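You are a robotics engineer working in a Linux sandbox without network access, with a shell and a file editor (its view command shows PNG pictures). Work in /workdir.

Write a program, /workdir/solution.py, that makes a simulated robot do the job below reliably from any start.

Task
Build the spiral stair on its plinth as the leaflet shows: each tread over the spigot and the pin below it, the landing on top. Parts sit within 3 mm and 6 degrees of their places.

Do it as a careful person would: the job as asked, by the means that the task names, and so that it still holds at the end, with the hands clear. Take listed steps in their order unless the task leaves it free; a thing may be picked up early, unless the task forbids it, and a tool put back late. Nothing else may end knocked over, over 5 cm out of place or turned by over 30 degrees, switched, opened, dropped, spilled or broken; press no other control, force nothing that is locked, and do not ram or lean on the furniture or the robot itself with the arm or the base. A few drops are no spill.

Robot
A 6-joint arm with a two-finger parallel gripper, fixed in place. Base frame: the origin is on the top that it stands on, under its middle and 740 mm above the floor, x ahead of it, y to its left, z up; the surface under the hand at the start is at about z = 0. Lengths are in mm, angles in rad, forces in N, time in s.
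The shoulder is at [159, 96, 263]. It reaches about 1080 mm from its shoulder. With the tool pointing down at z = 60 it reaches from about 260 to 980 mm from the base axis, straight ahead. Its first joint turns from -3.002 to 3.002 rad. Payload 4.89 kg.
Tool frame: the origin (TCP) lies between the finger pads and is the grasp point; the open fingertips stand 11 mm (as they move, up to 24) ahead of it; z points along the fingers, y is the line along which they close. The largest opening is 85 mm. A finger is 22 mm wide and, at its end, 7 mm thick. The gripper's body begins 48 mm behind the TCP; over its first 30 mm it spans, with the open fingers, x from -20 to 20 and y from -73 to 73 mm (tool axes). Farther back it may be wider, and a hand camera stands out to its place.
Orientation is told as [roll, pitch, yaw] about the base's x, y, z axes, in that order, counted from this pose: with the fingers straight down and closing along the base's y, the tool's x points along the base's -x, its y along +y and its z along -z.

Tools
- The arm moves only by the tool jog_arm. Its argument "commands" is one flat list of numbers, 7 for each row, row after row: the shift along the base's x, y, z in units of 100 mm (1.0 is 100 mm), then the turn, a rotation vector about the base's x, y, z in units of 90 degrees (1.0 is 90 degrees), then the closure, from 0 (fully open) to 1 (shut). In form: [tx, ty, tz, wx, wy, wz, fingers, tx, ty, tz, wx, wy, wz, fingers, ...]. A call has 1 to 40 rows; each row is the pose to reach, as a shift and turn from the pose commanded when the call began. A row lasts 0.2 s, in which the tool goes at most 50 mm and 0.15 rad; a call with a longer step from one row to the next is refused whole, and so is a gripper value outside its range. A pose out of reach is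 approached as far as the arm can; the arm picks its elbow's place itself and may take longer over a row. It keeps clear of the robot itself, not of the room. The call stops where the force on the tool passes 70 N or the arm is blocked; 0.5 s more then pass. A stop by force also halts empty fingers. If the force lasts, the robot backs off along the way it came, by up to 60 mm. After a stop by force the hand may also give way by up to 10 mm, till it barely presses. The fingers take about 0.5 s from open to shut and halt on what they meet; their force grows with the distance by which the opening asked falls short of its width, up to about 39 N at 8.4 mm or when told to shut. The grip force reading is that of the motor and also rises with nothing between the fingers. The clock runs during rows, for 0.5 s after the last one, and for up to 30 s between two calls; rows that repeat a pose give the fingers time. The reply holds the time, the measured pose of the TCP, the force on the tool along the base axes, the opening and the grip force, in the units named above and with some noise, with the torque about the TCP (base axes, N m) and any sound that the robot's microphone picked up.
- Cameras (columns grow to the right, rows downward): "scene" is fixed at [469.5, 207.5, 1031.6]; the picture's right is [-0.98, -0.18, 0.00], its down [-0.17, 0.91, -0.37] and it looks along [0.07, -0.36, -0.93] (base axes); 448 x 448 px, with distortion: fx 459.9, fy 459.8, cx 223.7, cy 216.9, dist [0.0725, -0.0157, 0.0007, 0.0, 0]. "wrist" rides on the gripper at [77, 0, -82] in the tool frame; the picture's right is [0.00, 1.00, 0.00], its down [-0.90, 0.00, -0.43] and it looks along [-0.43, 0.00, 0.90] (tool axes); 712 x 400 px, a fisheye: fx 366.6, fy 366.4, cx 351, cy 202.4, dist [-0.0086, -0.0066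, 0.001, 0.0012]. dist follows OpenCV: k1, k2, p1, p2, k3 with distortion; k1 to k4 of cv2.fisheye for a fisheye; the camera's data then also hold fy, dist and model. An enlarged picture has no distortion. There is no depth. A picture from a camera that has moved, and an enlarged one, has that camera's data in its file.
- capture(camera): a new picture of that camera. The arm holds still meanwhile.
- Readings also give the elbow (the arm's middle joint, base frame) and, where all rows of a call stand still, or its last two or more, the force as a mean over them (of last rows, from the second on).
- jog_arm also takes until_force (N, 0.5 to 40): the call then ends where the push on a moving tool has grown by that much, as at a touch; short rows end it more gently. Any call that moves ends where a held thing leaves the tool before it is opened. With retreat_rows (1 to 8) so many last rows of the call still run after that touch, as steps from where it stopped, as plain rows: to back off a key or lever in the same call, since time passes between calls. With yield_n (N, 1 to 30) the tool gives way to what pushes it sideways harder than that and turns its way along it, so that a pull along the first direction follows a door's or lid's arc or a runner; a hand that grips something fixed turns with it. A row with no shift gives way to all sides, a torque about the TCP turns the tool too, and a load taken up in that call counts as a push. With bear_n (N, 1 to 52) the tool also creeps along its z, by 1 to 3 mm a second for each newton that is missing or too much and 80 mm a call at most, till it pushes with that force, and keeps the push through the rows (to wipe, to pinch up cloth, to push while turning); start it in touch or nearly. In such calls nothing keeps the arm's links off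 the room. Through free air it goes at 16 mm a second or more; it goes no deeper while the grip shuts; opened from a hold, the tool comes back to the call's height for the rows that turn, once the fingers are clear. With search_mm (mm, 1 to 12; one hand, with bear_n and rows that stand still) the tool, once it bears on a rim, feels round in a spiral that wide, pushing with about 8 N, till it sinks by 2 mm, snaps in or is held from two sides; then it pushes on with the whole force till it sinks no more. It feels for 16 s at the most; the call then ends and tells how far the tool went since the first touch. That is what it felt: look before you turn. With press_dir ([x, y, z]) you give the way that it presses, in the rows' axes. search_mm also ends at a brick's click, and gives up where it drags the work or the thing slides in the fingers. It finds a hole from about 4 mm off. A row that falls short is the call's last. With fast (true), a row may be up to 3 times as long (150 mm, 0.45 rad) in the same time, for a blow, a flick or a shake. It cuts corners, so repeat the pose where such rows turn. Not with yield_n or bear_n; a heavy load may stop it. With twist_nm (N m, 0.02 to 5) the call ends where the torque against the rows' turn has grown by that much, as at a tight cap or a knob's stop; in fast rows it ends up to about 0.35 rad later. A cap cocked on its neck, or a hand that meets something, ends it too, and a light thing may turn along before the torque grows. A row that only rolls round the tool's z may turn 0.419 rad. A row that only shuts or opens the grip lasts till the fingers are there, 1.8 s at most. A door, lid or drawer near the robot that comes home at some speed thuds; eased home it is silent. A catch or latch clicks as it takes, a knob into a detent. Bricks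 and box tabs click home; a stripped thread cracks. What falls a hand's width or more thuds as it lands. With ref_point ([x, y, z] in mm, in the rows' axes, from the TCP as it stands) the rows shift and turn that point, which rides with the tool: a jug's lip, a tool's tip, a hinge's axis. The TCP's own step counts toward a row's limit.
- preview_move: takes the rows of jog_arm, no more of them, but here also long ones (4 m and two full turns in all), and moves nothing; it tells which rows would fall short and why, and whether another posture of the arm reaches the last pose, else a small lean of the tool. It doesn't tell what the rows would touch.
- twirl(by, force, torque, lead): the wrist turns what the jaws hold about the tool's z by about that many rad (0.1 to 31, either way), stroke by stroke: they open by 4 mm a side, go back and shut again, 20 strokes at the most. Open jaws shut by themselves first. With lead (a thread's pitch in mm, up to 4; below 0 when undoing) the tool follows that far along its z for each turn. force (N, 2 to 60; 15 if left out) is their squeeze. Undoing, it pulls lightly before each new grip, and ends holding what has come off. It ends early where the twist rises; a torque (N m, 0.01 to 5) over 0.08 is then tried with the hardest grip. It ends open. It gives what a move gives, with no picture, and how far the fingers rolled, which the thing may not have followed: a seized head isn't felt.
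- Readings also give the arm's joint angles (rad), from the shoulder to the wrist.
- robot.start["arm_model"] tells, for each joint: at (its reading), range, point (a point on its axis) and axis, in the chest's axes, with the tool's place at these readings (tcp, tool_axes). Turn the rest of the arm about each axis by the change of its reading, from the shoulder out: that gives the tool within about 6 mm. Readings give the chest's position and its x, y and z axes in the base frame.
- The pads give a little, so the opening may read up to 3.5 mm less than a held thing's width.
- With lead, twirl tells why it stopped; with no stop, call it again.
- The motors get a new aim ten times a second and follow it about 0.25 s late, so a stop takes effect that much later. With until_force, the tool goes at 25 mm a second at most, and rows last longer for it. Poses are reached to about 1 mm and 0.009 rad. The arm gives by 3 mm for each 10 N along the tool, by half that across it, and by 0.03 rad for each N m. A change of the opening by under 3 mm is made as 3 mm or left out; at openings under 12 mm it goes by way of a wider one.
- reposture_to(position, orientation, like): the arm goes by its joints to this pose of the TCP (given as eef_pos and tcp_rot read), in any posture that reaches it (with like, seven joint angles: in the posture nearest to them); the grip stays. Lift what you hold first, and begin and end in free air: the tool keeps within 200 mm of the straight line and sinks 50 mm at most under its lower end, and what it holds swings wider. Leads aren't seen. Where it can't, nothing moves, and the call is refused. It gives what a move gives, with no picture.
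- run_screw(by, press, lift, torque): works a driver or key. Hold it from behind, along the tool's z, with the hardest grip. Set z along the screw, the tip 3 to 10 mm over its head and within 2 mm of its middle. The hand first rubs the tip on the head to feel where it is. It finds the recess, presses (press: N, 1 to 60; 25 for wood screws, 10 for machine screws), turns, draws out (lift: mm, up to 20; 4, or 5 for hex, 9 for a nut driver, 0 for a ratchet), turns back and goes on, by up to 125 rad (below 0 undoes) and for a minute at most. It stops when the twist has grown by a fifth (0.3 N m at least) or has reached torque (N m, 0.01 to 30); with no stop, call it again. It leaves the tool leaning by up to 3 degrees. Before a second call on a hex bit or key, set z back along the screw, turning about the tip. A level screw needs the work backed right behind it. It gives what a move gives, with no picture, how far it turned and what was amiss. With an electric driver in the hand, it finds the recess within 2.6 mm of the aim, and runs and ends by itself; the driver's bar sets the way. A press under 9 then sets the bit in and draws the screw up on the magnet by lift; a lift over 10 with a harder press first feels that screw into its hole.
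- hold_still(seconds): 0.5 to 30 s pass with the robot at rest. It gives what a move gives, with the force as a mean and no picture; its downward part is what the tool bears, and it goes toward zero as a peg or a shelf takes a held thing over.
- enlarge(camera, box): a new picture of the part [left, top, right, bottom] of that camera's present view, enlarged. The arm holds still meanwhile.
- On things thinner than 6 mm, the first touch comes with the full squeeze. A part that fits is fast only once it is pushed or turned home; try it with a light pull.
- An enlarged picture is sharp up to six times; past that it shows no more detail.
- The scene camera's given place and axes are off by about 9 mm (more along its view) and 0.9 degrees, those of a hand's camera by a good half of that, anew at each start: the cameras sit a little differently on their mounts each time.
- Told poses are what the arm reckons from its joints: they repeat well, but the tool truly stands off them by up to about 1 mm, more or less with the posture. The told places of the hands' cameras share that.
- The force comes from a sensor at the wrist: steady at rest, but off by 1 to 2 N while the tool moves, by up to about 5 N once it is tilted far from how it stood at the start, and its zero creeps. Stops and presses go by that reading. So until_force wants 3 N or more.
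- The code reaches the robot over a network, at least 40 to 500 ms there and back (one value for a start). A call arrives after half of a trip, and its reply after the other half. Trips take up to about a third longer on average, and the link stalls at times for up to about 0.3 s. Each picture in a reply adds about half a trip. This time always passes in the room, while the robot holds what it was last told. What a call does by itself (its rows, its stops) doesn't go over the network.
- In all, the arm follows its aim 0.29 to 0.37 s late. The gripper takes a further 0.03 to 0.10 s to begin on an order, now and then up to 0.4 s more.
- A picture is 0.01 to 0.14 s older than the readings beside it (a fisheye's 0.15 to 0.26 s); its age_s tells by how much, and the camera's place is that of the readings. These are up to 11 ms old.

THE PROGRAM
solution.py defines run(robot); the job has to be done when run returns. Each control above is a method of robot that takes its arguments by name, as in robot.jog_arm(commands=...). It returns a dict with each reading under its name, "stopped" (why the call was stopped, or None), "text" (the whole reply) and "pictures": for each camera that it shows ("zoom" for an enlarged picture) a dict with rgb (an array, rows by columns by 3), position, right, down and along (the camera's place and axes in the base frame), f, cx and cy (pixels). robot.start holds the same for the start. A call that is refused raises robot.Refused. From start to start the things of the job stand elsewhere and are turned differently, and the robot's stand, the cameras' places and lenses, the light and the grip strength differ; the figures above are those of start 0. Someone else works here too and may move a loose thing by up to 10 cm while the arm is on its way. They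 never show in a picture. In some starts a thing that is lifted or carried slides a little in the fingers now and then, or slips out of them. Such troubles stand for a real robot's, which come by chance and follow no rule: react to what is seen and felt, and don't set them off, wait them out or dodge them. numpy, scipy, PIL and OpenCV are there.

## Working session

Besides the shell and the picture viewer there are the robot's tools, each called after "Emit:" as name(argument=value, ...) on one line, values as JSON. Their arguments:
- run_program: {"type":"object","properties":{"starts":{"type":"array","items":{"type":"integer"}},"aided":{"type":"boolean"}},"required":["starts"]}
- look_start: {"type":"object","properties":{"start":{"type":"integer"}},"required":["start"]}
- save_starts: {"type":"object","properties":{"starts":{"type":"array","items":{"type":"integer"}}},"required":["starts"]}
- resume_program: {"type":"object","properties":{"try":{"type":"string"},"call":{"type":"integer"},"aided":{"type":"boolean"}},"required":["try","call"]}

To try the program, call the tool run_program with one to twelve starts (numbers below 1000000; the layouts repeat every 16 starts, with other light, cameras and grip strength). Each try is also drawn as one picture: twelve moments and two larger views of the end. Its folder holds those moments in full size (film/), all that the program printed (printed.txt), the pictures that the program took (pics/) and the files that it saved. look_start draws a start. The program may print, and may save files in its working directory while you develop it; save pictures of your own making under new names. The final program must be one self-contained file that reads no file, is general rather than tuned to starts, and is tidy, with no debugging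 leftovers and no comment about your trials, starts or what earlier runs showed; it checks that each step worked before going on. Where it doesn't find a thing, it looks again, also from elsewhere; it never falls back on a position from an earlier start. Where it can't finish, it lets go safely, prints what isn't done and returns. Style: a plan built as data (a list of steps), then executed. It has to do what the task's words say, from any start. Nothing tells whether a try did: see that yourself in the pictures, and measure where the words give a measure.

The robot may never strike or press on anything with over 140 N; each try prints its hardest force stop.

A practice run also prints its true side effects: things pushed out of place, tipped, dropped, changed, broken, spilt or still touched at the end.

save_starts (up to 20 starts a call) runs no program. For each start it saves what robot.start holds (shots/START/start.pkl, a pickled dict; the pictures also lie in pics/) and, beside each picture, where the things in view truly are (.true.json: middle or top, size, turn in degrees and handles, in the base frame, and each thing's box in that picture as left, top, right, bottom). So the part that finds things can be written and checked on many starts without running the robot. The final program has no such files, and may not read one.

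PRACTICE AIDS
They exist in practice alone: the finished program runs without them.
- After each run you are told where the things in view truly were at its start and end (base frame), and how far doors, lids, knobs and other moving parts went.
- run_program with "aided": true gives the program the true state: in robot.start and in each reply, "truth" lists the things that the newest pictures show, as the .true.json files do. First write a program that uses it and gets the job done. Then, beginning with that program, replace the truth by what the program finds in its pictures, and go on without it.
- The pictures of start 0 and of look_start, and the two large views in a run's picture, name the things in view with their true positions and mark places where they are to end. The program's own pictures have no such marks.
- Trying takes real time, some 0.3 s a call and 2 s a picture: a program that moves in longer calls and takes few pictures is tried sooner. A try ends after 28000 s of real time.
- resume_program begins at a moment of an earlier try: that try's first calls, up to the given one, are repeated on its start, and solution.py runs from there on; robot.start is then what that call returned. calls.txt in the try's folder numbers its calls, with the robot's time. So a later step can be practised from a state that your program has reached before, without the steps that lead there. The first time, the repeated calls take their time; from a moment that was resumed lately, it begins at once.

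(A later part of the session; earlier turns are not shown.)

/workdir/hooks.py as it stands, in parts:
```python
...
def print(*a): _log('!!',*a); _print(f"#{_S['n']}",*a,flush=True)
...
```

```bash
cd /workdir && cmp solution.py final_v6.py && cmp solution.py runs/037_start64007/solution.py && echo "same file" && grep -nE "open\(|pickle|imwrite|truth|\.save" solution.py; python - <<'E'
import numpy as np
# plinth, then the parts from the lowest up: x, y, yaw as told at each try's end
D={48008:"323 -535 -84 291 -550 -154 311 -568 -109 338 -567 -64 356 -546 -20 354 -519 25 317 -496 70",
48009:"519 -287 179 508 -253 109 487 -271 154 486 -298 -161 504 -319 -116 531 -320 -72 559 -286 -26",
48010:"168 604 53 202 594 -17 200 621 28 179 639 72 152 637 117 135 616 161 145 573 -153",
48011:"313 -522 -92 279 -533 -162 297 -553 -117 324 -555 -72 345 -537 -27 347 -510 18 314 -482 63",
48012:"501 -323 178 490 -289 108 469 -307 153 466 -334 -162 484 -355 -117 511 -357 -72 539 -324 -27",
48013:"582 -169 -43 568 -202 -114 595 -203 -69 614 -184 -24 615 -157 22 596 -138 67 553 -144 112",
48014:"516 -322 -173 501 -291 117 483 -311 162 486 -338 -153 506 -356 -108 533 -354 -64 557 -316 -18",
48015:"511 -269 172 504 -234 102 481 -250 147 476 -277 -168 491 -299 -123 518 -304 -78 550 -274 -33",
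64000:"502 -277 -171 485 -246 119 468 -268 165 472 -294 -151 493 -311 -106 520 -308 -61 541 -270 -16",
64001:"493 -247 -180 481 -214 111 461 -232 155 461 -259 -159 480 -279 -114 507 -279 -69 533 -244 -24",
64002:"510 -240 -180 498 -207 110 478 -226 155 477 -253 -160 496 -272 -115 523 -273 -70 550 -239 -25",
64003:"305 -542 -90 271 -554 -160 290 -574 -114 318 -575 -69 338 -557 -25 339 -529 21 304 -502 66",
64004:"255 -528 177 245 -494 107 224 -511 152 221 -538 -163 238 -559 -118 265 -562 -73 294 -529 -28",
64005:"509 -183 173 501 -148 103 479 -164 148 475 -191 -167 490 -213 -122 517 -218 -77 549 -187 -32",
64006:"261 -543 -79 230 -562 -149 252 -578 -104 278 -574 -59 295 -553 -14 291 -526 31 252 -506 76",
64007:"503 -263 171 497 -228 101 474 -243 145 468 -270 -170 483 -293 -125 509 -299 -80 542 -270 -35"}
for n,s in D.items():
    a=np.array(s.split(),float).reshape(7,3); p=a[0]; yaw=p[2]-70+45*np.arange(6)
    want=p[0]+1j*p[1]+np.exp(1j*np.radians(yaw))*np.array([35.5]*5+[35.5+17.8j])
    print(n,f"{abs(a[1:,0]+1j*a[1:,1]-want).max():.1f} mm {abs((a[1:,2]-yaw+180)%360-180).max():.0f} deg")
E
cat runs/03[467]_*/printed.txt | grep -cE "left the (fingers|tool)"; grep -lE "left the (fingers|tool)" runs/03[467]_*/printed.txt
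```

```text
same file
48008 1.0 mm 1 deg
48009 0.8 mm 1 deg
48010 1.9 mm 2 deg
48011 1.2 mm 0 deg
48012 1.9 mm 0 deg
48013 1.7 mm 1 deg
48014 1.7 mm 1 deg
48015 0.8 mm 0 deg
64000 1.1 mm 1 deg
64001 2.3 mm 1 deg
64002 1.0 mm 0 deg
64003 1.1 mm 1 deg
64004 0.7 mm 0 deg
64005 0.6 mm 0 deg
64006 1.8 mm 0 deg
64007 1.9 mm 1 deg
9
runs/034_start4815/printed.txt
runs/034_start4904/printed.txt
runs/036_start48008/printed.txt
runs/036_start48011/printed.txt
runs/036_start48013/printed.txt
runs/036_start48014/printed.txt
```

View /workdir/runs/037_start64007/film.png

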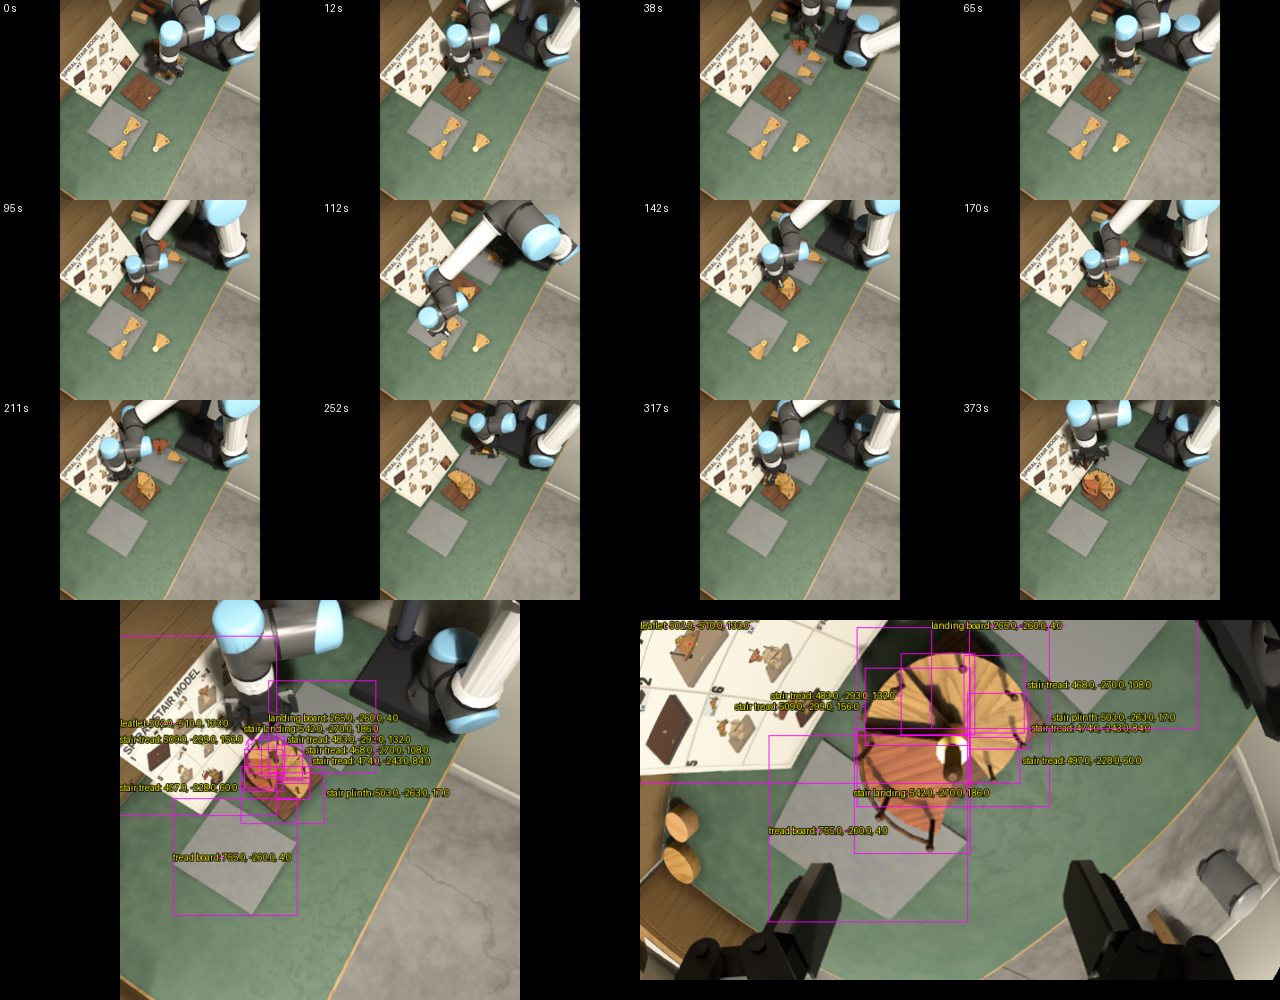

